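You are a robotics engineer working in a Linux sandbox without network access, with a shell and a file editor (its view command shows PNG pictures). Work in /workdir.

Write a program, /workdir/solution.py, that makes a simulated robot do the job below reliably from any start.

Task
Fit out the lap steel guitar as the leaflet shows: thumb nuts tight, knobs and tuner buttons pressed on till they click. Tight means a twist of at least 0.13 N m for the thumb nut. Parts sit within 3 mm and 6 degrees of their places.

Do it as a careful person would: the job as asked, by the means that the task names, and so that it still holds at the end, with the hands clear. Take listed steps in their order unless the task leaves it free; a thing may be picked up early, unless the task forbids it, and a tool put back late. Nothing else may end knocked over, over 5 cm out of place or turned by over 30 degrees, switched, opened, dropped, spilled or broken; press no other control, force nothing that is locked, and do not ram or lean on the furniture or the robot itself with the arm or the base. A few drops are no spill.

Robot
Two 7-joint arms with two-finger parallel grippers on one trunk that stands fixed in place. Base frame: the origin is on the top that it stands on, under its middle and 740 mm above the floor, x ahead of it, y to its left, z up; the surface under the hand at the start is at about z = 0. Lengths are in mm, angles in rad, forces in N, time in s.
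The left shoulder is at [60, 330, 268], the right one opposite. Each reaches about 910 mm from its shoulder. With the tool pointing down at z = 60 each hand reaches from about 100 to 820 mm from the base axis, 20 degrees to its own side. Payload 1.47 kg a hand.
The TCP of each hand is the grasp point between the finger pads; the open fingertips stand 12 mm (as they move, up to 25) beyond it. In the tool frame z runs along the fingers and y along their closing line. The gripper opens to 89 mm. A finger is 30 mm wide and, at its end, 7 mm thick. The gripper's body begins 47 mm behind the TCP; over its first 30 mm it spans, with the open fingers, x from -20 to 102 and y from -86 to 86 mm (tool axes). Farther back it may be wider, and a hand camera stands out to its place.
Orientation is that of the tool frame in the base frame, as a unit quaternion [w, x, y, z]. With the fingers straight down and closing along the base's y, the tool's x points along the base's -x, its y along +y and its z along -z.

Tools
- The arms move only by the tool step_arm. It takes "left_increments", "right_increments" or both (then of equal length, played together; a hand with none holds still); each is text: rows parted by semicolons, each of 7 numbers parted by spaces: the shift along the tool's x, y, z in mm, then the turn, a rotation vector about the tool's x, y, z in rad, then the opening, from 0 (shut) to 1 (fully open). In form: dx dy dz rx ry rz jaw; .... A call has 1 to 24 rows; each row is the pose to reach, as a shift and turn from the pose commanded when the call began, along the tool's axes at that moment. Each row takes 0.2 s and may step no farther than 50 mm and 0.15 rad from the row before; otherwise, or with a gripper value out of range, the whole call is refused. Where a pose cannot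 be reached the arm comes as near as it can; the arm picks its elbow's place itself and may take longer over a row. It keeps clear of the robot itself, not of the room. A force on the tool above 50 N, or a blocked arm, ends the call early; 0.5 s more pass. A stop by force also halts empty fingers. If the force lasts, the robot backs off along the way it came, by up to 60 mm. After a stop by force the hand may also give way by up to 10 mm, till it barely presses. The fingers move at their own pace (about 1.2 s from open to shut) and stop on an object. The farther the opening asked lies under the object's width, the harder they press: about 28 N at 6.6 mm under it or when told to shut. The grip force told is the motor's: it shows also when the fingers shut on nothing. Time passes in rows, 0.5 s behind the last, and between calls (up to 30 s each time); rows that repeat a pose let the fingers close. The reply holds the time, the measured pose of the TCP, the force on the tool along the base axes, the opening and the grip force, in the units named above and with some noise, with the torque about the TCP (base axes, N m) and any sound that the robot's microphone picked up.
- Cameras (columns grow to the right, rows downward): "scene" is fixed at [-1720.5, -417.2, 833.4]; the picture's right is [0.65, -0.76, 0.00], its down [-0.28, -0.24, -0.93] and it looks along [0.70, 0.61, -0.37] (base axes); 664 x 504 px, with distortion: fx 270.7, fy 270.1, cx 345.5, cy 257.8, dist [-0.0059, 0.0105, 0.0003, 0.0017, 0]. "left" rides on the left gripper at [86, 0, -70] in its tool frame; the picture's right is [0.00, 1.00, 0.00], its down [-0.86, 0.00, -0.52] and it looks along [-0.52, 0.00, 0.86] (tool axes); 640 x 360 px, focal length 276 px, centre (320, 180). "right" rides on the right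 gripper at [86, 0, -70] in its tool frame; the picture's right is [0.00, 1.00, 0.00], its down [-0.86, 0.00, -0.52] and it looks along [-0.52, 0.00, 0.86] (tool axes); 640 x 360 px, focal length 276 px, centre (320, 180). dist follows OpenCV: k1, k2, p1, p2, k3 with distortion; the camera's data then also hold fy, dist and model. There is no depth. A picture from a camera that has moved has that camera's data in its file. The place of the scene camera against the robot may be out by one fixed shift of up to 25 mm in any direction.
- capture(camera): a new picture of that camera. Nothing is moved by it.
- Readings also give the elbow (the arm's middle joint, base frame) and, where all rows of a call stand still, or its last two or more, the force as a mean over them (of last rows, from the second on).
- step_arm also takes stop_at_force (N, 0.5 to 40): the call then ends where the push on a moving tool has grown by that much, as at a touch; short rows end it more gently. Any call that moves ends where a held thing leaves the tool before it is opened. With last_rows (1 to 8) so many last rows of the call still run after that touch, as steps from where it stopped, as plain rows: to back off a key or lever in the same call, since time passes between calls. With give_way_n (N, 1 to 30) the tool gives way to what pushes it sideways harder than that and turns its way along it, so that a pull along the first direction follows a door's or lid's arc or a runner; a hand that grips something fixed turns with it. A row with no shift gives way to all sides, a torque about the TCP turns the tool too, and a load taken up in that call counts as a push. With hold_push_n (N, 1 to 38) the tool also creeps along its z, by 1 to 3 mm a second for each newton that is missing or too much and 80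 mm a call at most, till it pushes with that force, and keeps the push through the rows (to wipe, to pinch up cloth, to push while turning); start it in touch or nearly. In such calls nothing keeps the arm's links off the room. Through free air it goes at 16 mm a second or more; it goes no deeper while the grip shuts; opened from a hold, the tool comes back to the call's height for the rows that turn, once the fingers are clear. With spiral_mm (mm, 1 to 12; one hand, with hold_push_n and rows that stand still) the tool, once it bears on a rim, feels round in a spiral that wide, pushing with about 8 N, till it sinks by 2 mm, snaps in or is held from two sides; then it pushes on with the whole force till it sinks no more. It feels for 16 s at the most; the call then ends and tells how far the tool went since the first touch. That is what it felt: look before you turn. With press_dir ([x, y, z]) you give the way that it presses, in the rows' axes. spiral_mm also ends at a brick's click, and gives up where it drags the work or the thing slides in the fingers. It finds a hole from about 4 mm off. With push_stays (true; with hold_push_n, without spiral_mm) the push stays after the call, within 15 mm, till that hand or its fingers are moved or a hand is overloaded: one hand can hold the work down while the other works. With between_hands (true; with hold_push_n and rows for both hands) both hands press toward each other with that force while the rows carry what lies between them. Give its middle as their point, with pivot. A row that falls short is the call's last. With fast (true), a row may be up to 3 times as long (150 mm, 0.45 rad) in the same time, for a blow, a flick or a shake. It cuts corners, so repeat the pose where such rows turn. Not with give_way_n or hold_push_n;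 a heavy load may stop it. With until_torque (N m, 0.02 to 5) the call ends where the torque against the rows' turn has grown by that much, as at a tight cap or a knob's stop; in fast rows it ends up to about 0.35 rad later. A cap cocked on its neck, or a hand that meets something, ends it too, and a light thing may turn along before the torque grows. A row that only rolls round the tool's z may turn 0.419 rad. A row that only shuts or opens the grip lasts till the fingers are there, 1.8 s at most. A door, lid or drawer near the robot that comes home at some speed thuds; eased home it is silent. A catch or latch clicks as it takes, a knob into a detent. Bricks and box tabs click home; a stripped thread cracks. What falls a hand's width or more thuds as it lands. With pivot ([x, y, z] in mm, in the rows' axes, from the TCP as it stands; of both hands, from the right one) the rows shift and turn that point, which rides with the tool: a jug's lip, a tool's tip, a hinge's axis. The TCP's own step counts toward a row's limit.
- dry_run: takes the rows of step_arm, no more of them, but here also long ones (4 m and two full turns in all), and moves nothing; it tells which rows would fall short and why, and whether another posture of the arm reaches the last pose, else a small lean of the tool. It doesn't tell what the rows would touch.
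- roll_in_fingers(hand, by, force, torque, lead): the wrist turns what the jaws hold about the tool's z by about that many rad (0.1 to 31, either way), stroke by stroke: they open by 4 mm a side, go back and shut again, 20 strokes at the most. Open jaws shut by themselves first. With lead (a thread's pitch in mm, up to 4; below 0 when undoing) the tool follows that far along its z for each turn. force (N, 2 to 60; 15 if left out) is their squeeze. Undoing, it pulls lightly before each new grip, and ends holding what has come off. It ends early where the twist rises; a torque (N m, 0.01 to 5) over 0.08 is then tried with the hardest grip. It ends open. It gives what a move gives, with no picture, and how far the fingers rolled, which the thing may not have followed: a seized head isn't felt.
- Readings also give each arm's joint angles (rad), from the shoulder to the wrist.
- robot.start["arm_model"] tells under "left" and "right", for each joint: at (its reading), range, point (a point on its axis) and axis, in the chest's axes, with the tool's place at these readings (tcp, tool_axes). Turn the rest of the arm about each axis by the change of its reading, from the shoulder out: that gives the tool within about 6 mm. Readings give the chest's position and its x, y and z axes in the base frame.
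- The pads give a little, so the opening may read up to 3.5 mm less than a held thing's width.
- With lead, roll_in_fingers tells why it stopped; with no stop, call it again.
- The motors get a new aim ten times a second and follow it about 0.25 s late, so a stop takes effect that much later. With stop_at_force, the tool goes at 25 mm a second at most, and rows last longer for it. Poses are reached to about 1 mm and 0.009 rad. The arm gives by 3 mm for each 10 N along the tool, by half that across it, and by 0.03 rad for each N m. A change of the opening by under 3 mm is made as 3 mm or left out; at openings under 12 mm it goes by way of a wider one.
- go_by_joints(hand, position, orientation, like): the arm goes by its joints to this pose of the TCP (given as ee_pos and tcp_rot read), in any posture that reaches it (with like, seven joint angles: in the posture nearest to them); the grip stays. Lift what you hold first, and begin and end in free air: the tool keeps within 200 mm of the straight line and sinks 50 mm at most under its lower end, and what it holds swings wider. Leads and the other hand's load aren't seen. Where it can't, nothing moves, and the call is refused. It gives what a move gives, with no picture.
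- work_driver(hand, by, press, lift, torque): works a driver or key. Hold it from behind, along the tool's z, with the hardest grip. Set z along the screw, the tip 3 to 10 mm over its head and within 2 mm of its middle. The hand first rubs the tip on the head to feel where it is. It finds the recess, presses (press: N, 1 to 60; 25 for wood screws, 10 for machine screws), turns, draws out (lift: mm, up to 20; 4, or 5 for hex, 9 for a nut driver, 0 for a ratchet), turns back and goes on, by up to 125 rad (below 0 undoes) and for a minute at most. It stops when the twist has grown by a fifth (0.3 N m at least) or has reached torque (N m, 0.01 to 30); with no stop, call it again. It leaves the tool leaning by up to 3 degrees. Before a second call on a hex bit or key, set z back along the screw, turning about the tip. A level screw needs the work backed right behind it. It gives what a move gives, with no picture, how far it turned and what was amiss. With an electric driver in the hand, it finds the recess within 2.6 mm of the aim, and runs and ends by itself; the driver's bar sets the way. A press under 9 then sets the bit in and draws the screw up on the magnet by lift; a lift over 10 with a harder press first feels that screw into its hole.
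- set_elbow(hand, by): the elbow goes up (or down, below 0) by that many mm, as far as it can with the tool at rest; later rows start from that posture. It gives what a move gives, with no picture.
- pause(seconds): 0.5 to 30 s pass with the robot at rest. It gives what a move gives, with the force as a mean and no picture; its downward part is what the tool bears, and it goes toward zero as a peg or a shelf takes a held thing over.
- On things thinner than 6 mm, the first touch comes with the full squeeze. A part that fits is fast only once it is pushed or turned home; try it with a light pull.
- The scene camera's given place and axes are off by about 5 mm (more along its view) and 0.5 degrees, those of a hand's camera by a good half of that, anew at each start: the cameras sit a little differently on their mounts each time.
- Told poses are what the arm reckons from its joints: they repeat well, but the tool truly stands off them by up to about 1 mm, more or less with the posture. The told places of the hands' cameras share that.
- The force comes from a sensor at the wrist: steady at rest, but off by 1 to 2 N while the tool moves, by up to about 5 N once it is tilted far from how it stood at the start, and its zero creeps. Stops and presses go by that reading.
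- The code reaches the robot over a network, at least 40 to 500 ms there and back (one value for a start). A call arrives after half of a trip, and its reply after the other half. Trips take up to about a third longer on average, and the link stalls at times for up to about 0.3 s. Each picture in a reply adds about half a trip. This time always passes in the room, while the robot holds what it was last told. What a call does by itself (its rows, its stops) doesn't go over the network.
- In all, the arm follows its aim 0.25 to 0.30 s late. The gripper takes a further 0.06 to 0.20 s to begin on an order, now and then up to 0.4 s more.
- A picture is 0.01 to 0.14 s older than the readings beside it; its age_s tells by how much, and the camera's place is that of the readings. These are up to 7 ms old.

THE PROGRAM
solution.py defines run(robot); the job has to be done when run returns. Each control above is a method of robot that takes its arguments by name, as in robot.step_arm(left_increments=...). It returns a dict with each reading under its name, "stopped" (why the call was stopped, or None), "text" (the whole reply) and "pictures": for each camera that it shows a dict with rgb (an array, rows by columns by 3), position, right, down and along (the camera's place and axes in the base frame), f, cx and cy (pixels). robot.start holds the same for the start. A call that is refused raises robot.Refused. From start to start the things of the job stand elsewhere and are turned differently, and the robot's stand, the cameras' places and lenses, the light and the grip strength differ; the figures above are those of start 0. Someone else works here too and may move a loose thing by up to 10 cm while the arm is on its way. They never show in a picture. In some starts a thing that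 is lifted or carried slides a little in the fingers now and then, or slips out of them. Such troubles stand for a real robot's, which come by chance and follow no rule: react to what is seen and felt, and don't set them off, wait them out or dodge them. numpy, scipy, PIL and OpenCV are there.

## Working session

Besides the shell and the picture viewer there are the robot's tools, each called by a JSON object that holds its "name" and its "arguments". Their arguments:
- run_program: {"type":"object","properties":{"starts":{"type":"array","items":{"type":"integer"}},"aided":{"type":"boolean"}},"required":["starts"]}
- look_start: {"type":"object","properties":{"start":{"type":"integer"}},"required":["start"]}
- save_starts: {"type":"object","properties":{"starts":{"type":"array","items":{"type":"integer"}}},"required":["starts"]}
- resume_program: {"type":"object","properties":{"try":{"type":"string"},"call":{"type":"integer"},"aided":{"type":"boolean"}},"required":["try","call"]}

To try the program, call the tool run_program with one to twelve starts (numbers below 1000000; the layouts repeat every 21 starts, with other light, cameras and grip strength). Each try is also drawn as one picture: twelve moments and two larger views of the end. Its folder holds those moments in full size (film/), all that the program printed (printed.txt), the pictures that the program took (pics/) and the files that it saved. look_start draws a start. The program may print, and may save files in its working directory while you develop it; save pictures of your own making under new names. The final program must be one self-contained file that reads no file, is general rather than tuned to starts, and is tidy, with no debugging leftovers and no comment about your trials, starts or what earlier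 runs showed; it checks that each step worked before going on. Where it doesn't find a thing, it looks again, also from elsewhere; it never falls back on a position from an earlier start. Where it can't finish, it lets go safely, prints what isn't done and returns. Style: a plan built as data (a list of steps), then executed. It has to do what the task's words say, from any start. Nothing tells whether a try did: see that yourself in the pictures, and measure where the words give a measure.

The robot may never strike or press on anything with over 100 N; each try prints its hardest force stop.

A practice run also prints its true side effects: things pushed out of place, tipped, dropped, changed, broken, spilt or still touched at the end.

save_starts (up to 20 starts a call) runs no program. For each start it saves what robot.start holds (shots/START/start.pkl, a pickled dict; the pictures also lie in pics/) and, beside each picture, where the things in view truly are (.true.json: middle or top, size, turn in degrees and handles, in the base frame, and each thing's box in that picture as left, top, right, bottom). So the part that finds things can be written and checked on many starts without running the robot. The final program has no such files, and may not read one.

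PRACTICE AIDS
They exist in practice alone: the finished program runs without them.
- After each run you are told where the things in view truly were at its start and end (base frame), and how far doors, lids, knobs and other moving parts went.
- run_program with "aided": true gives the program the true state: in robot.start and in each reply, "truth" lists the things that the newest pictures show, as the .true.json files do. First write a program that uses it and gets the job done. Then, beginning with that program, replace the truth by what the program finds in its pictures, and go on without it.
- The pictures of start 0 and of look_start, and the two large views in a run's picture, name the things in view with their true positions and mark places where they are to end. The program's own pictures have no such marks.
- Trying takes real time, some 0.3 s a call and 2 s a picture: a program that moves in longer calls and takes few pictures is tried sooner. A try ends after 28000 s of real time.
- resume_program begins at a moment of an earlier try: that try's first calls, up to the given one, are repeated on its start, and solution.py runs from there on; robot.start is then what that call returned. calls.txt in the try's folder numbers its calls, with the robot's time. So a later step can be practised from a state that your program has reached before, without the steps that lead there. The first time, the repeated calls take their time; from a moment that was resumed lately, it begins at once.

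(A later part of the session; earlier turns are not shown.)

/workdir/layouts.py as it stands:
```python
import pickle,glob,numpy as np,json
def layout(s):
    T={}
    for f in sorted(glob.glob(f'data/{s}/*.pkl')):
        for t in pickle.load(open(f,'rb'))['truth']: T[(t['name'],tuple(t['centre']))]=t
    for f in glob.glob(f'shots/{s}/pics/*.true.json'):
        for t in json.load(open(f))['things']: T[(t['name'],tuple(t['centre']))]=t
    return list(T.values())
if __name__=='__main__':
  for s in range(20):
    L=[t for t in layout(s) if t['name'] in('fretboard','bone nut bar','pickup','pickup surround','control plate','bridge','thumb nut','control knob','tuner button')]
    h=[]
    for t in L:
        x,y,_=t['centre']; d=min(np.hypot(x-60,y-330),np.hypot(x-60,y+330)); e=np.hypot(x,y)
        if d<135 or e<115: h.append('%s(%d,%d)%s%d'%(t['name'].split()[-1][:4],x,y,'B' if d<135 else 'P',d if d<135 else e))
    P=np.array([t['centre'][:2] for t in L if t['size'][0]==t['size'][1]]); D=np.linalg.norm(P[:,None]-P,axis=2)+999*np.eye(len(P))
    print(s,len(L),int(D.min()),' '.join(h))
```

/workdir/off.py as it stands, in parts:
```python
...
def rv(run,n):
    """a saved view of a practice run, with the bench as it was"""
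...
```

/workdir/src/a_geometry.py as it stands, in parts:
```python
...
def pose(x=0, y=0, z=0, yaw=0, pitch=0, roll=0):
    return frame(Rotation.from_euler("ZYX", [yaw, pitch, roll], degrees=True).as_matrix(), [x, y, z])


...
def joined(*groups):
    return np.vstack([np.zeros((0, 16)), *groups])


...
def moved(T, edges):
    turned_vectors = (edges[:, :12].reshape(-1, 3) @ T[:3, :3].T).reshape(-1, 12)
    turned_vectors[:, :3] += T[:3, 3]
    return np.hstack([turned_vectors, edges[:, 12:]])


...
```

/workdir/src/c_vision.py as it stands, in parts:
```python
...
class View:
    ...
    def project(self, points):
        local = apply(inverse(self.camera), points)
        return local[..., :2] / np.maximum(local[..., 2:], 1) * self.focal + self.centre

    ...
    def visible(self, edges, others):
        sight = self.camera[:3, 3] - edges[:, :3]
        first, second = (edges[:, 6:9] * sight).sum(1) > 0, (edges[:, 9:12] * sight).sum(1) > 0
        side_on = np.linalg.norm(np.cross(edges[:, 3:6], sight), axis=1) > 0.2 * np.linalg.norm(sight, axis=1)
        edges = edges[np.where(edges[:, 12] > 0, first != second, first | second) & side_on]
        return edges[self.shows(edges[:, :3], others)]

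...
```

```bash
cd /workdir && cat > story.sh <<'E'
#!/bin/bash
grep -vE "in_place|follow_body|see body|  see |    find |press \(|heard: snap$|  ! |take True" "$1"/printed.txt | sed -n "${2:-1},${3:-10000}p" | sed -E 's/\(cpu [0-9.]+\)//; s/^\[ *([0-9]+) +([0-9]+)\.[0-9]\] +/\1 /; s/ ; .*//; s/; the commanded pose.*//; s/ on the body//; s/-0\.0/0/g; s/ F \[.*\]//' | cut -c1-${4:-150}
E
chmod +x story.sh; ./story.sh runs/028_start2 | head -135
```

```text
21 find_body (373.6 55.5 0.0 y-0.5 t0.0) fit 0.52 share 12.06 err[1.6 0.5 0. ] tilt 0 
34 survey body (372.1 55.1 0.0 y-0.1 t0.0)  mounts [array([0.49, 2.17, 2.34]), array([-0.88, -1.47,  1.59])] 
34 choose left fretboard at (260.6 234.8 12.0 y89.9 t0.0) tool (260.6 234.8 34.4 y-90.1 t180.0) lean 0 w 58 open 74  
44 DROP fretboard share 0.16 (267.0 221.8 79.6 y89.9 t0.2)
Trouble with the fretboard at (0, 32): the part slipped out of the fingers.
52 candidates fretboard 3 views: (300.0 220.7 8.1 y91.1 t15.8) ev1.26(f0.80 s3.17 c0.68) err[ 0.8 -1.3 -1. ] tilt 16 
52 add fretboard (300.0 220.7 8.1 y91.1 t15.8) loose 
Trouble with the fretboard at (0, 32): there is no room to grip the fretboard.
Trouble with the fretboard at (0, 32): there is no room to grip the fretboard.
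Trouble with the fretboard at (0, 32): there is no room to grip the fretboard.
Trouble with the fretboard at (0, 32): there is no room to grip the fretboard.
Trouble with the fretboard at (0, 32): there is no room to grip the fretboard.
52 carry_out the fretboard at (0, 32) False  ======== real 93 s 
52 choose left bone nut bar at (135.1 10.6 0.0 y81.4 t0.0) tool (132.9 11.0 40.0 y-8.6 t170.0) lean 10 w 58 open 74  
62 DROP bone nut bar share 0.61 (344.8 177.0 75.0 y27.2 t5.3)
Trouble with the bone nut bar at (0, 245): the part slipped out of the fingers.
70 candidates bone nut bar 3 views: (320.3 155.4 36.3 y-17.5 t97.1) ev0.60(f0.65 s2.35 c0.87) err[ 0.5 -0.7 -0.1] tilt 97 
70 add bone nut bar (320.3 155.4 36.3 y-17.5 t97.1) loose 
70 choose left bone nut bar at (320.3 155.4 36.3 y-17.5 t97.1) tool (304.0 148.6 50.1 y-17.5 t180.0) lean 0 w 23 open 39 RELAY 2 
Trouble with the bone nut bar at (0, 245): there is no free spot on the table.
86 lower gap 0.55 at (320.3 155.4 36.3 y-17.5 t97.1) off [0.01 0.21] 
95 candidates bone nut bar 3 views: (318.6 155.4 35.6 y162.5 t96.3) ev0.85(f0.72 s2.67 c0.89) err[-0.3 -0.7 -0.7] tilt 97
95 add bone nut bar (318.6 155.4 35.6 y162.5 t96.3) loose 
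95 choose right bone nut bar at (318.6 155.4 35.6 y162.5 t96.3) tool (302.1 148.6 50.1 y-17.5 t180.0) lean 0 w 23 open 39 RELAY 2 
Trouble with the bone nut bar at (0, 245): there is no free spot on the table.
113 lower gap 0.85 at (318.6 155.4 35.6 y162.5 t96.3) off [-0.66  0.09] 
122 candidates bone nut bar 3 views: (317.8 155.6 35.7 y162.3 t96.0) ev0.87(f0.76 s2.39 c0.92) err[-0.1  0.6 -0.5] tilt 97
122 add bone nut bar (317.8 155.6 35.7 y162.3 t96.0) loose 
122 choose right bone nut bar at (317.8 155.6 35.7 y162.3 t96.0) tool (301.3 148.9 50.4 y162.3 t180.0) lean 0 w 23 open 39 RELAY 2 
Trouble with the bone nut bar at (0, 245): there is no free spot on the table.
138 lower gap 0.27 at (317.8 155.6 35.7 y162.3 t96.0) off [ 0.43 08] 
147 candidates bone nut bar 3 views: (316.8 154.9 35.7 y162.6 t95.8) ev0.87(f0.76 s2.39 c0.92) err[-0.1 -0.1 -0.5] tilt 96
147 add bone nut bar (316.8 154.9 35.7 y162.6 t95.8) loose 
147 choose left bone nut bar at (316.8 154.9 35.7 y162.6 t95.8) tool (300.2 148.2 50.7 y162.6 t180.0) lean 0 w 23 open 39 RELAY 2 
164 lower gap -2.98 at (191.6 157.7 17.6 y-135.0 t95.8) off [ 0.53 -0.34] 
173 candidates bone nut bar 3 views: (191.8 159.6 4.0 y45.4 t92.3) ev1.07(f0.76 s3.00 c1.00) err[-0.  -0.5 -0.4] tilt 90 
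173 add bone nut bar (191.8 159.6 4.0 y45.4 t92.3) loose 
173 choose right bone nut bar at (191.8 159.6 4.0 y45.4 t92.3) tool (210.8 140.8 26.1 y135.4 t130.0) lean 0 w 58 open 74 RELAY 1 
Trouble with the bone nut bar at (0, 245): there is no free spot on the table.
191 lower gap -0.52 at (191.8 159.6 4.0 y45.4 t92.3) off [0.64 0.84] 
200 candidates bone nut bar 3 views: (191.1 160.1 4.5 y44.6 t91.2) ev1.07(f0.80 s2.68 c1.00) err[-0.8 -0.1  0.2] tilt 90
200 add bone nut bar (191.1 160.1 4.5 y44.6 t91.2) loose 
200 choose left bone nut bar at (191.1 160.1 4.5 y44.6 t91.2) tool (199.2 151.9 22.2 y-45.4 t180.0) lean 0 w 58 open 74 RELAY 2 
217 lower gap -0.38 at (191.9 158.1 4.9 y45.0 t91.2) off [ 0.39 -0.57] 
226 candidates bone nut bar 3 views: (191.8 157.3 4.1 y45.2 t92.0) ev1.06(f0.75 s3.00 c1.00) err[-0.1  0.2 -0.3] tilt 90
226 add bone nut bar (191.8 157.3 4.1 y45.2 t92.0) loose 
226 choose left bone nut bar at (191.8 157.3 4.1 y45.2 t92.0) tool (199.9 149.2 22.2 y-44.8 t180.0) lean 0 w 58 open 74 RELAY 2 
241 lower gap -0.88 at (191.9 158.1 5.1 y45.0 t92.0) off [-0.19 -0.1 ] 
250 candidates bone nut bar 3 views: (191.5 157.7 4.3 y44.7 t92.8) ev1.08(f0.76 s3.00 c1.00) err[-0.4 -0.5 -0.2] tilt 90
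250 add bone nut bar (191.5 157.7 4.3 y44.7 t92.8) loose 
250 choose left bone nut bar at (191.5 157.7 4.3 y44.7 t92.8) tool (199.6 149.5 22.2 y-45.3 t180.0) lean 0 w 58 open 74 RELAY 2 
265 lower gap 0.99 at (191.9 158.1 5.3 y45.0 t92.8) off [ 0.09 08] 
274 candidates bone nut bar 3 views: (191.8 157.6 4.3 y45.2 t92.6) ev1.09(f0.76 s3.00 c1.00) err[-0.1 -0.5 -0.2] tilt 90
274 add bone nut bar (191.8 157.6 4.3 y45.2 t92.6) loose 
274 choose left bone nut bar at (191.8 157.6 4.3 y45.2 t92.6) tool (199.9 149.5 22.2 y-44.8 t180.0) lean 0 w 58 open 74 RELAY 2 
289 lower gap -1.38 at (191.9 158.1 5.3 y45.0 t92.6) off [-0.46  0.08] 
298 candidates bone nut bar 3 views: (191.3 157.7 4.0 y45.1 t92.7) ev1.03(f0.74 s3.00 c1.00) err[ 0.4 -0.4 -0.5] tilt 90
298 add bone nut bar (191.3 157.7 4.0 y45.1 t92.7) loose 
298 choose left bone nut bar at (191.3 157.7 4.0 y45.1 t92.7) tool (199.4 149.6 22.2 y-44.9 t180.0) lean 0 w 58 open 74 RELAY 2 
312 lower gap -1.17 at (191.9 158.1 5.3 y45.0 t92.7) off [ 0.05 -0.29] 
321 candidates bone nut bar 3 views: (191.7 157.7 4.0 y45.5 t92.2) ev1.08(f0.76 s3.00 c1.00) err[-0.1 -0.4 -0.4] tilt 90
321 add bone nut bar (191.7 157.7 4.0 y45.5 t92.2) loose 
321 choose left bone nut bar at (191.7 157.7 4.0 y45.5 t92.2) tool (199.9 149.6 22.2 y-44.5 t180.0) lean 0 w 58 open 74 RELAY 2 
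336 lower gap -0.99 at (191.9 158.1 5.2 y45.0 t92.2) off [ 0.05 -0.59] 
345 candidates bone nut bar 3 views: (192.1 157.5 4.2 y45.2 t92.5) ev1.05(f0.75 s3.00 c1.00) err[ 0.3 -0.6 -0.3] tilt 90
345 add bone nut bar (192.1 157.5 4.2 y45.2 t92.5) loose 
345 choose left bone nut bar at (192.1 157.5 4.2 y45.2 t92.5) tool (200.3 149.4 22.2 y-44.8 t180.0) lean 0 w 58 open 74 RELAY 2 
360 lower gap -1.17 at (191.9 158.1 5.2 y45.0 t92.5) off [05  0.43] 
369 candidates bone nut bar 3 views: (191.6 157.9 4.3 y45.1 t92.6) ev1.08(f0.76 s3.00 c1.00) err[-0.2 -0.2 -0.2] tilt 90
369 add bone nut bar (191.6 157.9 4.3 y45.1 t92.6) loose 
369 choose left bone nut bar at (191.6 157.9 4.3 y45.1 t92.6) tool (199.8 149.8 22.2 y-44.9 t180.0) lean 0 w 58 open 74 RELAY 2 
384 lower gap -1.50 at (191.9 158.1 5.2 y45.0 t92.6) off [0.13 0.2 ] 
393 candidates bone nut bar 3 views: (191.8 157.8 4.4 y45.6 t92.3) ev0.97(f0.72 s3.00 c1.00) err[-0.  -0.2 -0. ] tilt 90
393 add bone nut bar (191.8 157.8 4.4 y45.6 t92.3) loose 
393 choose left bone nut bar at (191.8 157.8 4.4 y45.6 t92.3) tool (200.0 149.8 22.2 y-44.4 t180.0) lean 0 w 58 open 74 RELAY 2 
407 lower gap -1.43 at (191.9 158.1 5.5 y45.0 t92.3) off [ 0.34 -0.62] 
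416 candidates bone nut bar 3 views: (192.0 157.4 3.7 y44.8 t92.1) ev1.10(f0.77 s3.00 c1.00) err[ 0.   0.3 -0.7] tilt 90
416 add bone nut bar (192.0 157.4 3.7 y44.8 t92.1) loose 
416 choose left bone nut bar at (192.0 157.4 3.7 y44.8 t92.1) tool (200.0 149.3 22.2 y-45.2 t180.0) lean 0 w 58 open 74 RELAY 2 
431 lower gap -1.33 at (191.9 158.1 5.0 y45.0 t92.1) off [-0.29 -0.33] 
Trouble with the bone nut bar at (0, 245): the bone nut bar could not be got into a good grip.
433 carry_out the bone nut bar at (0, 245) False  ======== real 617 s 
433 choose right pickup at (228.7 -23.6 0.0 y84.6 t0.0) tool (228.7 -23.6 42.0 y84.6 t180.0) lean 0 w 22 open 38  
444 DROP pickup share 0.66 (341.5 -143.6 75.6 y28.4 t0.1)
Trouble with the pickup at (0, -273): the part slipped out of the fingers.
452 candidates pickup 3 views: (339.8 -143.7 40.1 y31.2 t0.4) ev1.23(f0.82 s2.91 c0.72) err[-0.3  0.3 -0.4] tilt 0 
452 add pickup (339.7 -143.7 40.0 y31.2 t0.0) loose 
452 choose right pickup at (339.7 -143.7 40.0 y31.2 t0.0) tool (339.7 -143.7 82.0 y31.2 t180.0) lean 0 w 22 open 38  
468 lower gap -0.48 at (372.1 -218.0 26.1 y-0.1 t0.0) off [-0.14  0.36] 
471 carry_out the pickup at (0, -273) True  ======== real 661 s 
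471 choose right control plate at (150.6 -167.9 12.0 y73.1 t0.0) tool (159.7 -138.0 37.5 y73.1 t180.0) lean 0 w 28 open 44  
481 DROP control plate share 1.04 (434.9 -192.2 76.6 y89.8 t0.1)
Trouble with the control plate at (64, -247): the part slipped out of the fingers.
489 candidates control plate 3 views: (435.6 -191.6 40.0 y89.9 t0.4) ev1.23(f0.88 s2.56 c1.00) err[-0.3  0.4 -0. ] tilt 0
489 add control plate (435.7 -191.6 40.0 y89.9 t0.0) FITTED 
489 carry_out the control plate at (64, -247) True  ======== real 685 s 
489 choose right pickup surround at (236.0 -124.1 0.0 y95.8 t0.0) tool (236.0 -124.1 25.7 y95.8 t180.0) lean 0 w 42 open 58  
499 DROP pickup surround share 0.45 (300.8 -155.1 77.1 y53.3 t0.2)
Trouble with the pickup surround at (0, -273): the part slipped out of the fingers.
507 candidates pickup surround 3 views: (300.4 -155.0 39.9 y53.1 t0.3) ev1.43(f0.89 s2.90 c0.99) err[-0.6 -0.  -0.6] tilt 0
507 add pickup surround (300.5 -155.0 40.0 y53.2 t0.0) loose 
507 choose right pickup surround at (300.5 -155.0 40.0 y53.2 t0.0) tool (300.5 -155.0 65.6 y53.2 t180.0) lean 0 w 42 open 58  
522 lower gap 04 at (371.5 -218.3 40.2 y-0.1 t0.0) off [-0.11  0.58] 
525 carry_out the pickup surround at (0, -273) True  ======== real 726 s 
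525 choose right bridge at (230.0 -288.1 0 y81.0 t0.0) tool (230.4 -285.7 31.5 y81.0 t160.0) lean 20 w 26 open 42  
534 ~ step_arm stopped in row 5 (right hand): the held thing left the tool
Trouble with the bridge at (0, -337): the part slipped out of the fingers.
540 candidates bridge 3 views: (246.1 -241.3 0.4 y40.4 t1.5) ev1.07(f0.79 s2.76 c0.92) err[-0.1 -0.3 -0.1] tilt 0 
540 add bridge (245.7 -241.3 0.0 y40.4 t0.0) loose 
540 choose right bridge at (245.7 -241.3 0.0 y40.4 t0.0) tool (225.3 -258.7 30.1 y40.4 t170.0) lean 10 w 26 open 42  
550 DROP bridge share 0.02 (260.9 -229.6 76.5 y40.7 t0.2)
Trouble with the bridge at (0, -337): the part slipped out of the fingers.
558 candidates bridge 3 views: (161.2 -150.8 40.0 y59.5 t132.2) ev0.19(f0.53 s2.05 c0.24) err[20.2  7.1 26.3] tilt 157 
564 candidates bridge 3 views: (147.1 -159.8 3.7 y72.7 t22.4) ev0.57(f0.65 s2.27 c0.60) err[-2.9  1.3  3.5] tilt 157
570 candidates bridge 3 views: (143.3 -158.3 16.2 y71.6 t156.4) ev0.66(f0.80 s1.67 c0.90) err[-0.5  0.5  0.4] tilt 157
570 add bridge (143.3 -158.3 16.2 y71.6 t156.4) loose 
570 choose right bridge at (143.3 -158.3 16.2 y71.6 t156.4) tool (146.2 -157.4 29.8 y71.6 t155.0) lean 25 w 28 open 44 RELAY 3 
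585 lower gap -0.41 at (221.6 -75.0 17.1 y90.0 t156.4) off [0.29 0.17] 
594 candidates bridge 3 views: (220.0 -73.6 15.8 y90.3 t157.5) ev0.67(f0.78 s1.77 c0.82) err[-0.7  0.3 -0. ] tilt 157 
594 add bridge (220.0 -73.6 15.8 y90.3 t157.5) loose 
594 choose right bridge at (220.0 -73.6 15.8 y90.3 t157.5) tool (222.3 -73.7 25.7 y90.3 t180.0) lean 0 w 28 open 44 RELAY 3 
609 lower gap -1.83 at (221.7 -74.9 17.2 y90.0 t157.5) off [ 0.13 04] 
618 candidates bridge 3 views: (220.7 -74.4 15.8 y89.8 t158.1) ev0.57(f0.75 s1.65 c0.84) err[-0.1 -0.4 -0.1] tilt 157 
618 add bridge (220.7 -74.4 15.8 y89.8 t158.1) loose 
618 choose right bridge at (220.7 -74.4 15.8 y89.8 t158.1) tool (222.9 -74.4 25.7 y89.8 t180.0) lean 0 w 28 open 44 RELAY 3 
633 lower gap -1.81 at (221.8 -75.0 17.2 y90.0 t158.1) off [0.2  0.92] 
642 candidates bridge 3 views: (220.7 -72.8 15.9 y90.3 t157.5) ev0.65(f0.77 s1.77 c0.82) err[-0.1  0.2  0.1] tilt 157 
642 add bridge (220.7 -72.8 15.9 y90.3 t157.5) loose 
642 choose right bridge at (220.7 -72.8 15.9 y90.3 t157.5) tool (223.0 -72.8 25.7 y90.3 t180.0) lean 0 w 28 open 44 RELAY 3 
656 lower gap -1.42 at (221.7 -75.0 17.1 y90.0 t157.5) off [0.41 0.38] 
665 candidates bridge 3 views: (221.2 -73.8 15.7 y90.1 t157.5) ev0.61(f0.77 s1.65 c0.84) err[-0.5  0.1 -0.1] tilt 157 
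665 add bridge (221.2 -73.8 15.7 y90.1 t157.5) loose 
665 choose right bridge at (221.2 -73.8 15.7 y90.1 t157.5) tool (223.5 -73.9 25.7 y90.1 t180.0) lean 0 w 28 open 44 RELAY 3 
679 lower gap -1.54 at (221.7 -74.9 17.2 y90.0 t157.5) off [ 0.18 -0.1 ] 
688 candidates bridge 3 views: (219.9 -74.5 15.9 y89.9 t157.6) ev0.60(f0.76 s1.65 c0.83) err[ 0.1 -0.6  0.1] tilt 157 
```

```bash
cd /workdir && ./story.sh runs/028_start2 | sed -n '136,400p' | grep -E "Trouble|choose|DROP" | cut -c1-150 | awk '!s[substr($0,5,45)]++' | head -30; echo; ./story.sh runs/028_start12 | grep -v "Not done" | head -120
```

```text
688 choose right bridge at (219.9 -74.5 15.9 y89.9 t157.6) tool (222.2 -74.6 25.7 y89.9 t180.0) lean 0 w 28 open 44 RELAY 3 
712 choose right bridge at (220.6 -74.5 16.0 y90.4 t157.2) tool (218.7 -74.5 28.1 y-179.6 t140.0) lean 0 w 84 open 88 RELAY 2 
740 choose right bridge at (196.5 -15.9 25.5 y10.6 t123.1) tool (197.0 -10.8 29.5 y10.6 t180.0) lean 0 w 24 open 40 RELAY 2 
750 choose right bridge at (199.1 -14.6 13.0 y-0.1 t92.9) tool (199.1 -6.1 14.8 y89.9 t180.0) lean 0 w 84 open 88 RELAY 2 
813 choose right bridge at (279.1 176.2 55.5 y90.6 t97.7) tool (271.3 176.0 66.7 y90.6 t180.0) lean 0 w 19 open 35 RELAY 2 
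Trouble with the bridge at (0, -337): the bridge could not be got into a good grip.
823 choose left bridge at (189.7 140.7 -3.4 y45.0 t84.5) tool (183.7 146.7 14.8 y-45.0 t180.0) lean 0 w 84 open 88 RELAY 2 
853 choose left bridge at (220.9 -76.0 12.8 y89.2 t90.0) tool (229.4 -76.1 26.0 y-90.8 t180.0) lean 0 w 17 open 33 RELAY 2 
877 choose left bridge at (211.7 -74.6 19.8 y91.1 t121.0) tool (216.9 -74.7 27.7 y-88.9 t180.0) lean 0 w 23 open 39 RELAY 2 
887 choose left bridge at (229.5 -75.8 13.5 y89.6 t89.0) tool (221.1 -75.7 26.5 y-90.4 t180.0) lean 0 w 17 open 33 RELAY 2 
911 choose left bridge at (227.8 -75.7 12.8 y90.1 t87.2) tool (219.6 -75.7 26.0 y-89.9 t180.0) lean 0 w 17 open 33 RELAY 2 
935 choose left bridge at (227.9 -74.5 13.0 y90.0 t86.9) tool (219.6 -74.5 26.0 y-90.0 t180.0) lean 0 w 17 open 33 RELAY 2 
959 choose left bridge at (228.4 -75.5 13.2 y90.3 t87.4) tool (220.1 -75.6 26.0 y-89.7 t180.0) lean 0 w 17 open 33 RELAY 2 
983 choose left bridge at (228.8 -75.4 12.5 y89.8 t87.5) tool (220.5 -75.4 26.0 y-90.2 t180.0) lean 0 w 17 open 33 RELAY 2 
1007 choose left bridge at (228.0 -74.6 12.9 y90.3 t87.3) tool (219.7 -74.6 26.0 y-89.7 t180.0) lean 0 w 17 open 33 RELAY 2 
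Trouble with the bridge at (0, -337): there is no free spot on the table.
1032 choose left bridge at (223.4 -74.6 13.3 y90.5 t87.5) tool (214.9 -74.7 14.8 y0.5 t180.0) lean 0 w 84 open 88 RELAY 2 
1056 choose left bridge at (234.1 -76.0 13.3 y90.0 t88.6) tool (222.5 -76.0 29.7 y180.0 t140.0) lean 0 w 84 open 88 RELAY 1 
1071 choose left bridge at (233.9 -76.0 13.4 y90.1 t88.9) tool (222.4 -76.0 29.9 y-179.9 t140.0) lean 0 w 84 open 88 RELAY 1 
1086 choose left bridge at (233.6 -75.9 12.9 y90.0 t88.7) tool (222.0 -75.9 29.6 y-180.0 t140.0) lean 0 w 84 open 88 RELAY 1 
1101 choose left bridge at (233.8 -75.9 12.8 y90.0 t88.7) tool (222.2 -75.9 29.6 y180.0 t140.0) lean 0 w 84 open 88 RELAY 1 
1116 choose left bridge at (233.9 -76.0 13.0 y89.8 t88.7) tool (222.3 -76.0 29.6 y179.8 t140.0) lean 0 w 84 open 88 RELAY 1 
1141 choose left bridge at (196.3 -29.7 16.4 y135.9 t158.9) tool (204.5 -21.2 21.4 y-134.1 t130.0) lean 0 w 84 open 88 RELAY 2 
1166 choose left bridge at (233.1 -74.8 13.4 y90.1 t88.6) tool (221.4 -74.8 29.8 y-179.9 t140.0) lean 0 w 84 open 88 RELAY 1 
1176 choose left bridge at (232.8 -74.6 12.8 y90.1 t88.8) tool (221.2 -74.7 29.6 y-179.9 t140.0) lean 0 w 84 open 88 RELAY 1 
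1191 choose left bridge at (233.1 -74.5 13.1 y90.0 t88.9) tool (221.5 -74.5 29.6 y-180.0 t140.0) lean 0 w 84 open 88 RELAY 1 
Trouble with the bridge at (0, -337): the part slipped out of the fingers.

21 find_body (369.7 -43.4 0 y0 t0.0) fit 0.51 share 13.40 err[-2.3  1.6 -0. ] tilt 0 
51 survey body (371.6 -44.8 0 y0 t0.0)  mounts [array([-2.84,  0.3 , -2.7 ]), array([ 1.65, -1.27, -1.53])] 
51 choose right fretboard at (259.8 134.8 12.0 y90.0 t0.0) tool (259.8 134.8 34.4 y90.0 t180.0) lean 0 w 58 open 74  
61 DROP fretboard share 0.44 (283.9 69.8 79.4 y89.7 t0.1)
Trouble with the fretboard at (0, 32): the part slipped out of the fingers.
69 candidates fretboard 3 views: (283.1 76.0 10.4 y92.5 t17.4) ev1.07(f0.64 s4.82 c0.43) err[-1.   0.1  0.3] tilt 17 
69 add fretboard (283.1 76.0 10.4 y92.5 t17.4) loose 
69 choose right fretboard at (283.1 76.0 10.4 y92.5 t17.4) tool (284.0 76.1 24.1 y92.5 t180.0) lean 0 w 57 open 66 RELAY 1 
84 lower gap -3.31 at (258.9 134.8 20.6 y90.0 t17.3) off [0.1  0.15] 
93 candidates fretboard 3 views: (258.8 136.4 12.3 y89.6 t0.3) ev0.82(f0.59 s4.48 c0.44) err[-0.2  0.4  0.3] tilt 0 
93 add fretboard (258.8 136.4 12.0 y89.6 t0.0) loose 
93 choose left fretboard at (258.8 136.4 12.0 y89.6 t0.0) tool (258.8 136.4 34.4 y-90.4 t180.0) lean 0 w 58 open 74  
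110 lower gap 0.24 at (371.6 -12.3 40.0 y90.0 t0.0) off [ 0.59 -0.3 ] 
113 carry_out the fretboard at (0, 32) True  ======== real 188 s 
113 choose left bone nut bar at (190.2 -39.3 0.0 y106.8 t0.0) tool (190.2 -39.3 41.3 y-73.2 t180.0) lean 0 w 8 open 24  
115 go left (190.2 -39.3 100.9 y-73.2 t180.0) wanted [ 1.23 05  0.    2.5  -0.    0.69 05] got [ 0.93 05  0.3   2.5   0.03  0.69 06] (189.7 -38.7 100.
123 DROP bone nut bar share 0.85 (364.6 171.5 76.3 y172.4 t0.4)
Trouble with the bone nut bar at (0, 245): the part slipped out of the fingers.
131 candidates bone nut bar 3 views: (365.7 169.0 45.9 y172.8 t0.1) ev1.41(f0.88 s2.96 c0.99) err[-0.3  0.  -0.6] tilt 0 
131 add bone nut bar (365.7 169.0 46.0 y172.8 t0.0) loose 
131 choose left bone nut bar at (365.7 169.0 46.0 y172.8 t0.0) tool (365.7 169.0 87.3 y-7.2 t180.0) lean 0 w 8 open 24  
146 lower gap 0.50 at (371.5 200.0 31.8 y180.0 t0.0) off [05 -0.23] 
149 carry_out the bone nut bar at (0, 245) True  ======== real 230 s 
149 choose right pickup at (250.5 -123.8 0.0 y99.8 t0.0) tool (250.5 -123.8 42.0 y99.8 t180.0) lean 0 w 22 open 38  
160 DROP pickup share 0.33 (305.2 -175.6 76.6 y66.0 t0.3)
Trouble with the pickup at (0, -273): the part slipped out of the fingers.
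168 candidates pickup 3 views: (292.1 -165.6 11.1 y73.2 t92.3) ev0.45(f0.74 s1.32 c0.96) err[ 0.2 -0.4 -0.5] tilt 90 
168 add pickup (292.1 -165.6 11.1 y73.2 t92.3) loose 
168 choose right pickup at (292.1 -165.6 11.1 y73.2 t92.3) tool (267.2 -158.1 24.3 y-16.8 t130.0) lean 0 w 70 open 86 RELAY 1 
Trouble with the pickup at (0, -273): there is no free spot on the table.
184 lower gap 0.77 at (292.1 -165.6 11.1 y73.2 t92.3) off [ 0.03 06] 
193 candidates pickup 3 views: (292.2 -165.5 12.0 y73.9 t92.7) ev0.24(f0.53 s1.88 c0.97) err[ 0.2 -0.5  0.3] tilt 90 
193 add pickup (292.2 -165.5 12.0 y73.9 t92.7) loose 
193 choose left pickup at (292.2 -165.5 12.0 y73.9 t92.7) tool (267.2 -158.3 24.3 y-16.1 t130.0) lean 0 w 70 open 86 RELAY 1 
Trouble with the pickup at (0, -273): there is no free spot on the table.
211 lower gap 0.62 at (292.2 -165.5 12.0 y73.9 t92.7) off [ 0.67 -0.17] 
220 candidates pickup 3 views: (291.9 -165.2 9.9 y74.2 t89.8) ev0.78(f0.78 s2.04 c0.96) err[-0.  -0.3 -1.1] tilt 90
220 add pickup (291.9 -165.2 9.9 y74.2 t89.8) loose 
220 choose left pickup at (291.9 -165.2 9.9 y74.2 t89.8) tool (278.0 -161.3 19.4 y164.2 t180.0) lean 0 w 70 open 86 RELAY 2 
235 lower gap -0.26 at (260.3 -160.3 11.0 y45.0 t89.8) off [ 0.24 -1.01] 
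244 candidates pickup 3 views: (259.6 -159.6 10.2 y45.0 t89.4) ev1.04(f0.81 s2.56 c0.98) err[-0.6 -0.4 -0.6] tilt 90 
244 add pickup (259.6 -159.6 10.2 y45.0 t89.4) loose 
244 choose left pickup at (259.6 -159.6 10.2 y45.0 t89.4) tool (243.9 -143.9 24.7 y135.0 t140.0) lean 0 w 70 open 86 RELAY 1 
255 REFUSED go_by_joints it found no way there; nothing moved
257 go left (239.7 -140.2 100.1 y-44.9 t130.9) wanted [ 1.25  0.15  0.    2.41 -2.1   0.41  2.46] got [ 0.98  0.16  0.28  2.41 -2.09  0.44  2.43] (239
261 lower gap 02 at (250.0 -150.0 1.7 y-135.1 t0.0) off [0.54 0.19] 
270 candidates pickup 3 views: (249.3 -150.1 -0.6 y44.6 t0.4) ev1.30(f0.83 s3.00 c0.83) err[-0.8 -0.  -1.1] tilt 0 
270 add pickup (249.2 -149.8 0 y44.5 t0.0) loose 
270 choose right pickup at (249.2 -149.8 0 y44.5 t0.0) tool (249.2 -149.8 41.9 y44.5 t180.0) lean 0 w 22 open 38  
287 lower gap -0.35 at (371.3 -318.0 26.1 y-0.1 t0.0) off [0.05 0.45] 
290 carry_out the pickup at (0, -273) True  ======== real 443 s 
290 choose right control plate at (138.2 -249.5 12.0 y93.9 t0.0) tool (135.9 -215.9 41.1 y93.9 t160.0) lean 20 w 28 open 44  
300 DROP control plate share 0.48 (262.8 -198.7 89.2 y92.1 t1.0)
Trouble with the control plate at (64, -247): the part slipped out of the fingers.
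308 candidates control plate 3 views: (292.5 -150.0 0.6 y75.5 t1.2) ev0.55(f0.77 s1.50 c0.99) err[-0.4  0.   0.6] tilt 0
308 add control plate (292.5 -150.0 0.0 y75.7 t0.0) loose 
Trouble with the control plate at (64, -247): there is no room to grip the control plate.
Trouble with the control plate at (64, -247): there is no room to grip the control plate.
Trouble with the control plate at (64, -247): there is no room to grip the control plate.
Trouble with the control plate at (64, -247): there is no room to grip the control plate.
Trouble with the control plate at (64, -247): there is no room to grip the control plate.
308 carry_out the control plate at (64, -247) False  ======== real 471 s 
308 choose right pickup surround at (214.5 -264.8 0.0 y72.1 t0.0) tool (215.2 -262.8 29.4 y72.1 t160.0) lean 20 w 42 open 58  
318 DROP pickup surround share 0.32 (273.9 -237.5 83.1 y48.2 t0.7)
Trouble with the pickup surround at (0, -273): the part slipped out of the fingers.
326 candidates pickup surround 3 views: (230.2 -196.3 0.7 y-117.3 t1.2) ev0.84(f0.74 s2.48 c0.99) err[0.2 0.6 0.2] tilt 180 
326 add pickup surround (229.9 -196.3 0.0 y-116.8 t0.0) loose 
326 choose right pickup surround at (229.9 -196.3 0.0 y-116.8 t0.0) tool (233.9 -188.5 25.7 y63.2 t180.0) lean 0 w 42 open 58  
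341 lower gap 0.97 at (371.3 -317.9 40.1 y179.9 t0.0) off [ 0.47 -0.51] 
344 carry_out the pickup surround at (0, -273) True  ======== real 518 s 
344 choose right bridge at (232.3 -390.7 0.0 y85.5 t0.0) tool (232.1 -393.2 31.5 y-94.5 t160.0) lean 20 w 26 open 42  
354 DROP bridge share 0.04 (228.5 -429.8 76.1 y86.1 t0.3)
Trouble with the bridge at (0, -337): the part slipped out of the fingers.
362 candidates bridge 3 views: (222.6 -424.7 -0.2 y89.9 t0.6) ev0.77(f0.67 s2.84 c0.89) err[-0.4  1.2 -0.7] tilt 0 
362 add bridge (222.7 -424.8 0 y90.1 t0.0) loose 
362 choose right bridge at (222.7 -424.8 0 y90.1 t0.0) tool (222.7 -431.5 30.1 y90.1 t170.0) lean -10 w 26 open 42  
377 lower gap -0.20 at (371.3 -381.9 40.1 y-0.1 t0.0) off [ 0.4  -0.19] 
380 carry_out the bridge at (0, -337) True  ======== real 568 s 
380 choose right thumb nut at (248.4 -463.3 0 y0.0 t0.0) tool (248.4 -463.3 32.0 y-30.0 t180.0) lean 0 w 18 open 34  
389 DROP thumb nut share 0.92 (341.1 -381.6 75.8 y14.9 t0.3)
Trouble with the thumb nut at (-30, -337): the part slipped out of the fingers.
397 candidates thumb nut 3 views: (341.0 -381.8 57.3 y5.1 t2.9) ev0.63(f0.61 s2.94 c0.63) err[-0.7 -0.   0.3] tilt 0 
397 add thumb nut (341.5 -382.1 57.3 y5.1 t0.0) FITTED 
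397 choose left tuner button at (198.4 132.1 0.0 y0.0 t0.0) tool (198.4 132.1 33.0 y-60.0 t180.0) lean 0 w 16 open 32  
408 DROP tuner button share 0.42 (301.5 179.4 82.3 y26.8 t0.2)
Trouble with the tuner button at (28, 357): the part slipped out of the fingers.
416 candidates tuner button 3 views: (342.0 231.3 41.8 y175.4 t84.4) ev0.24(f0.68 s0.87 c1.00) err[198.9  -3.3  32.7] tilt 0
416 add tuner button (342.0 231.3 41.8 y175.4 t84.4) loose 
416 choose left tuner button at (342.0 231.3 41.8 y175.4 t84.4) tool (343.9 252.5 68.9 y85.1 t140.0) lean 0 w 15 open 31 RELAY 1 
Trouble with the tuner button at (28, 357): the fingers did not close on the part.
433 candidates tuner button 3 views: (342.1 231.8 41.7 y-169.3 t74.9) ev0.31(f0.63 s1.30 c1.00) err[197.9  -3.   34.2] tilt 0
433 add tuner button (342.1 231.8 41.7 y-169.3 t74.9) loose 
433 choose left tuner button at (342.1 231.8 41.7 y-169.3 t74.9) tool (341.5 258.8 68.7 y-88.8 t130.0) lean 0 w 15 open 31 RELAY 1 
Trouble with the tuner button at (28, 357): the fingers did not close on the part.
450 candidates tuner button 3 views: (341.5 231.6 41.8 y-168.2 t77.4) ev0.27(f0.60 s1.36 c0.99) err[197.   -3.1  33.9] tilt 0
450 add tuner button (341.5 231.6 41.8 y-168.2 t77.4) loose 
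450 choose left tuner button at (341.5 231.6 41.8 y-168.2 t77.4) tool (341.0 240.9 66.0 y-87.0 t180.0) lean 0 w 15 open 31 RELAY 2 
Trouble with the tuner button at (28, 357): the fingers did not close on the part.
467 candidates tuner button 3 views: (390.1 279.3 44.4 y90.5 t94.0) ev0.32(f0.61 s1.51 c0.93) err[255.6  35.4  33.7] tilt 0
467 add tuner button (390.1 279.3 44.4 y90.5 t94.0) loose 
467 choose left tuner button at (390.1 279.3 44.4 y90.5 t94.0) tool (399.6 279.4 66.1 y90.3 t180.0) lean 0 w 20 open 36 RELAY 2 
478 ~ go_by_joints stopped (left hand): the held thing left the tool
Trouble with the tuner button at (28, 357): the part slipped out of the fingers.
484 candidates tuner button 3 views: (307.5 277.3 42.5 y-176.6 t88.5) ev0.53(f0.58 s2.87 c0.94) err[163.1  42.8  32.7] tilt 0
484 add tuner button (307.5 277.3 42.5 y-176.6 t88.5) loose 
484 choose left tuner button at (307.5 277.3 42.5 y-176.6 t88.5) tool (306.6 298.1 69.0 y92.5 t140.0) lean 0 w 15 open 24 RELAY 1 
492 take False opening 24.8 
492 choose left tuner button at (306.8 274.0 42.5 y-176.6 t88.5) tool (305.8 294.7 69.1 y92.5 t140.0) lean 0 w 15 open 24 RELAY 1 
499 take False opening 24.8 
499 choose left tuner button at (306.7 272.1 42.5 y-176.6 t88.5) tool (305.7 292.9 69.1 y92.5 t140.0) lean 0 w 15 open 31 RELAY 1 
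502 get_ready False  shunned 5 
509 candidates tuner button 3 views: (309.4 241.1 43.1 y-177.4 t85.7) ev0.44(f0.55 s2.93 c0.97) err[165.4   6.5  33.8] tilt 0
509 add tuner button (309.4 241.1 43.1 y-177.4 t85.7) loose 
509 choose left tuner button at (309.4 241.1 43.1 y-177.4 t85.7) tool (311.3 250.5 65.2 y0.1 t155.0) lean 25 w 20 open 36 RELAY 2 
Trouble with the tuner button at (28, 357): the fingers met something on the way down.
516 carry_out the tuner button at (28, 357) False  ======== real 761 s 
518 go left (340.1 -30.6 237.1 y-150.0 t165.0) wanted [ 1.03 06  0.    2.1  -0.29  1.11 -1.46] got [ 0.79 06  0.24  2.1  -0.28  1.11 -1.47] (339.3 -30
519 find_body (0.0 0.0 0.0 y0.0 t0.0) fit 0.00 share 0.00 err[-357.   33.    0.] tilt 0 
525 review left: ['the control plate at (64, -247)', 'the thumb nut at (-30, -337) on the body', 'the thumb nut at (30, -337) on the body', 'the contr
527 end; real 777 s
```

```bash
cd /workdir
ls runs/028_start12/v3[0-3]* runs/028_start2/v11[5-6]* | tr '\n' ' '; cat > crop.py <<'E'
from off import *
def crops(items,out='v/m.png',R=60,S=3,cols=4):
    ims=[]
    for run,n,p,*rest in items:
        v=rv(run,n); u=v.project(np.array([p],float))[0]; im=v.d['pic']['rgb'][:,:,::-1]
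        M=np.float32([[S,0,S*(R-u[0])],[0,S,S*(R*.7-u[1])]]); im=cv2.warpAffine(im,M,(int(2*R*S),int(1.4*R*S)),flags=cv2.INTER_CUBIC)
        for sh,T in rest:
            for w in v.project(v.visible(moved(T,sh.edges),joined())[:,:3]): cv2.circle(im,tuple(np.int32(M@np.r_[w,1])),1,(0,255,0),-1)
        cv2.putText(im,str(n),(3,14),0,.5,(0,255,255),1); ims.append(im)
    while len(ims)%cols: ims.append(ims[0]*0)
    cv2.imwrite(out,np.vstack([np.hstack(ims[i:i+cols]) for i in range(0,len(ims),cols)]))
E
python3 -c "
from crop import *
crops([('028_start12',312,(214.5,-264.8,5)),('028_start12',322,(230,-196,5)),('028_start12',329,(230,-196,5))]+[('028_start2',n,(229,-75,13)) for n in (1162,1164,1166)]+[('028_start2',n,(220,-74,10)) for n in (590,592,594)],cols=3)"
```

```text
runs/028_start12/v304.pkl runs/028_start12/v306.pkl runs/028_start12/v308.pkl runs/028_start12/v311.pkl runs/028_start12/v315.pkl runs/028_start12/v322.pkl runs/028_start12/v324.pkl runs/028_start12/v326.pkl runs/028_start12/v329.pkl runs/028_start12/v333.pkl runs/028_start12/v337.pkl runs/028_start2/v1151.pkl runs/028_start2/v1162.pkl runs/028_start2/v1164.pkl runs/028_start2/v1166.pkl runs/028_start2/v1169.pkl Traceback (most recent call last):
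  File "<string>", line 3, in <module>
    crops([('028_start12',312,(214.5,-264.8,5)),('028_start12',322,(230,-196,5)),('028_start12',329,(230,-196,5))]+[('028_start2',n,(229,-75,13)) for n in (1162,1164,1166)]+[('028_start2',n,(220,-74,10)) for n in (590,592,594)],cols=3)
    ~~~~~^^^^^^^^^^^^^^^^^^^^^^^^^^^^^^^^^^^^^^^^^^^^^^^^^^^^^^^^^^^^^^^^^^^^^^^^^^^^^^^^^^^^^^^^^^^^^^^^^^^^^^^^^^^^^^^^^^^^^^^^^^^^^^^^^^^^^^^^^^^^^^^^^^^^^^^^^^^^^^^^^^^^^^^^^^^^^^^^^^^^^^^^^^^^^^^^^^^^^^^^^^^^^^^^^^^^^^^^^^^^^^^^^^
  File "/workdir/crop.py", line 5, in crops
    v=rv(run,n); u=v.project(np.array([p],float))[0]; im=v.d['pic']['rgb'][:,:,::-1]
  File "/workdir/off.py", line 28, in rv
    d=pickle.load(open(glob.glob(f'runs/{run}*/v{n:03d}.pkl')[0],'rb')); a=Stub(d['side']); a.opening=d['opening']; a.mount=d['mount']; a.camera_bias=d['bias']; a.table_colour=d['table']
                       ~~~~~~~~~~~~~~~~~~~~~~~~~~~~~~~~~~~~~~^^^
IndexError: list index out of range
```

```bash
cd /workdir && python3 -c "
from crop import *
crops([('028_start12',315,(214.5,-264.8,5)),('028_start12',324,(230,-196,5)),('028_start12',333,(230,-196,5))]+[('028_start2',n,(229,-75,13)) for n in (1162,1164,1166)]+[('028_start2',n,(220,-74,10)) for n in (590,592,594)],cols=3)"
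```

```text
(no output)
```

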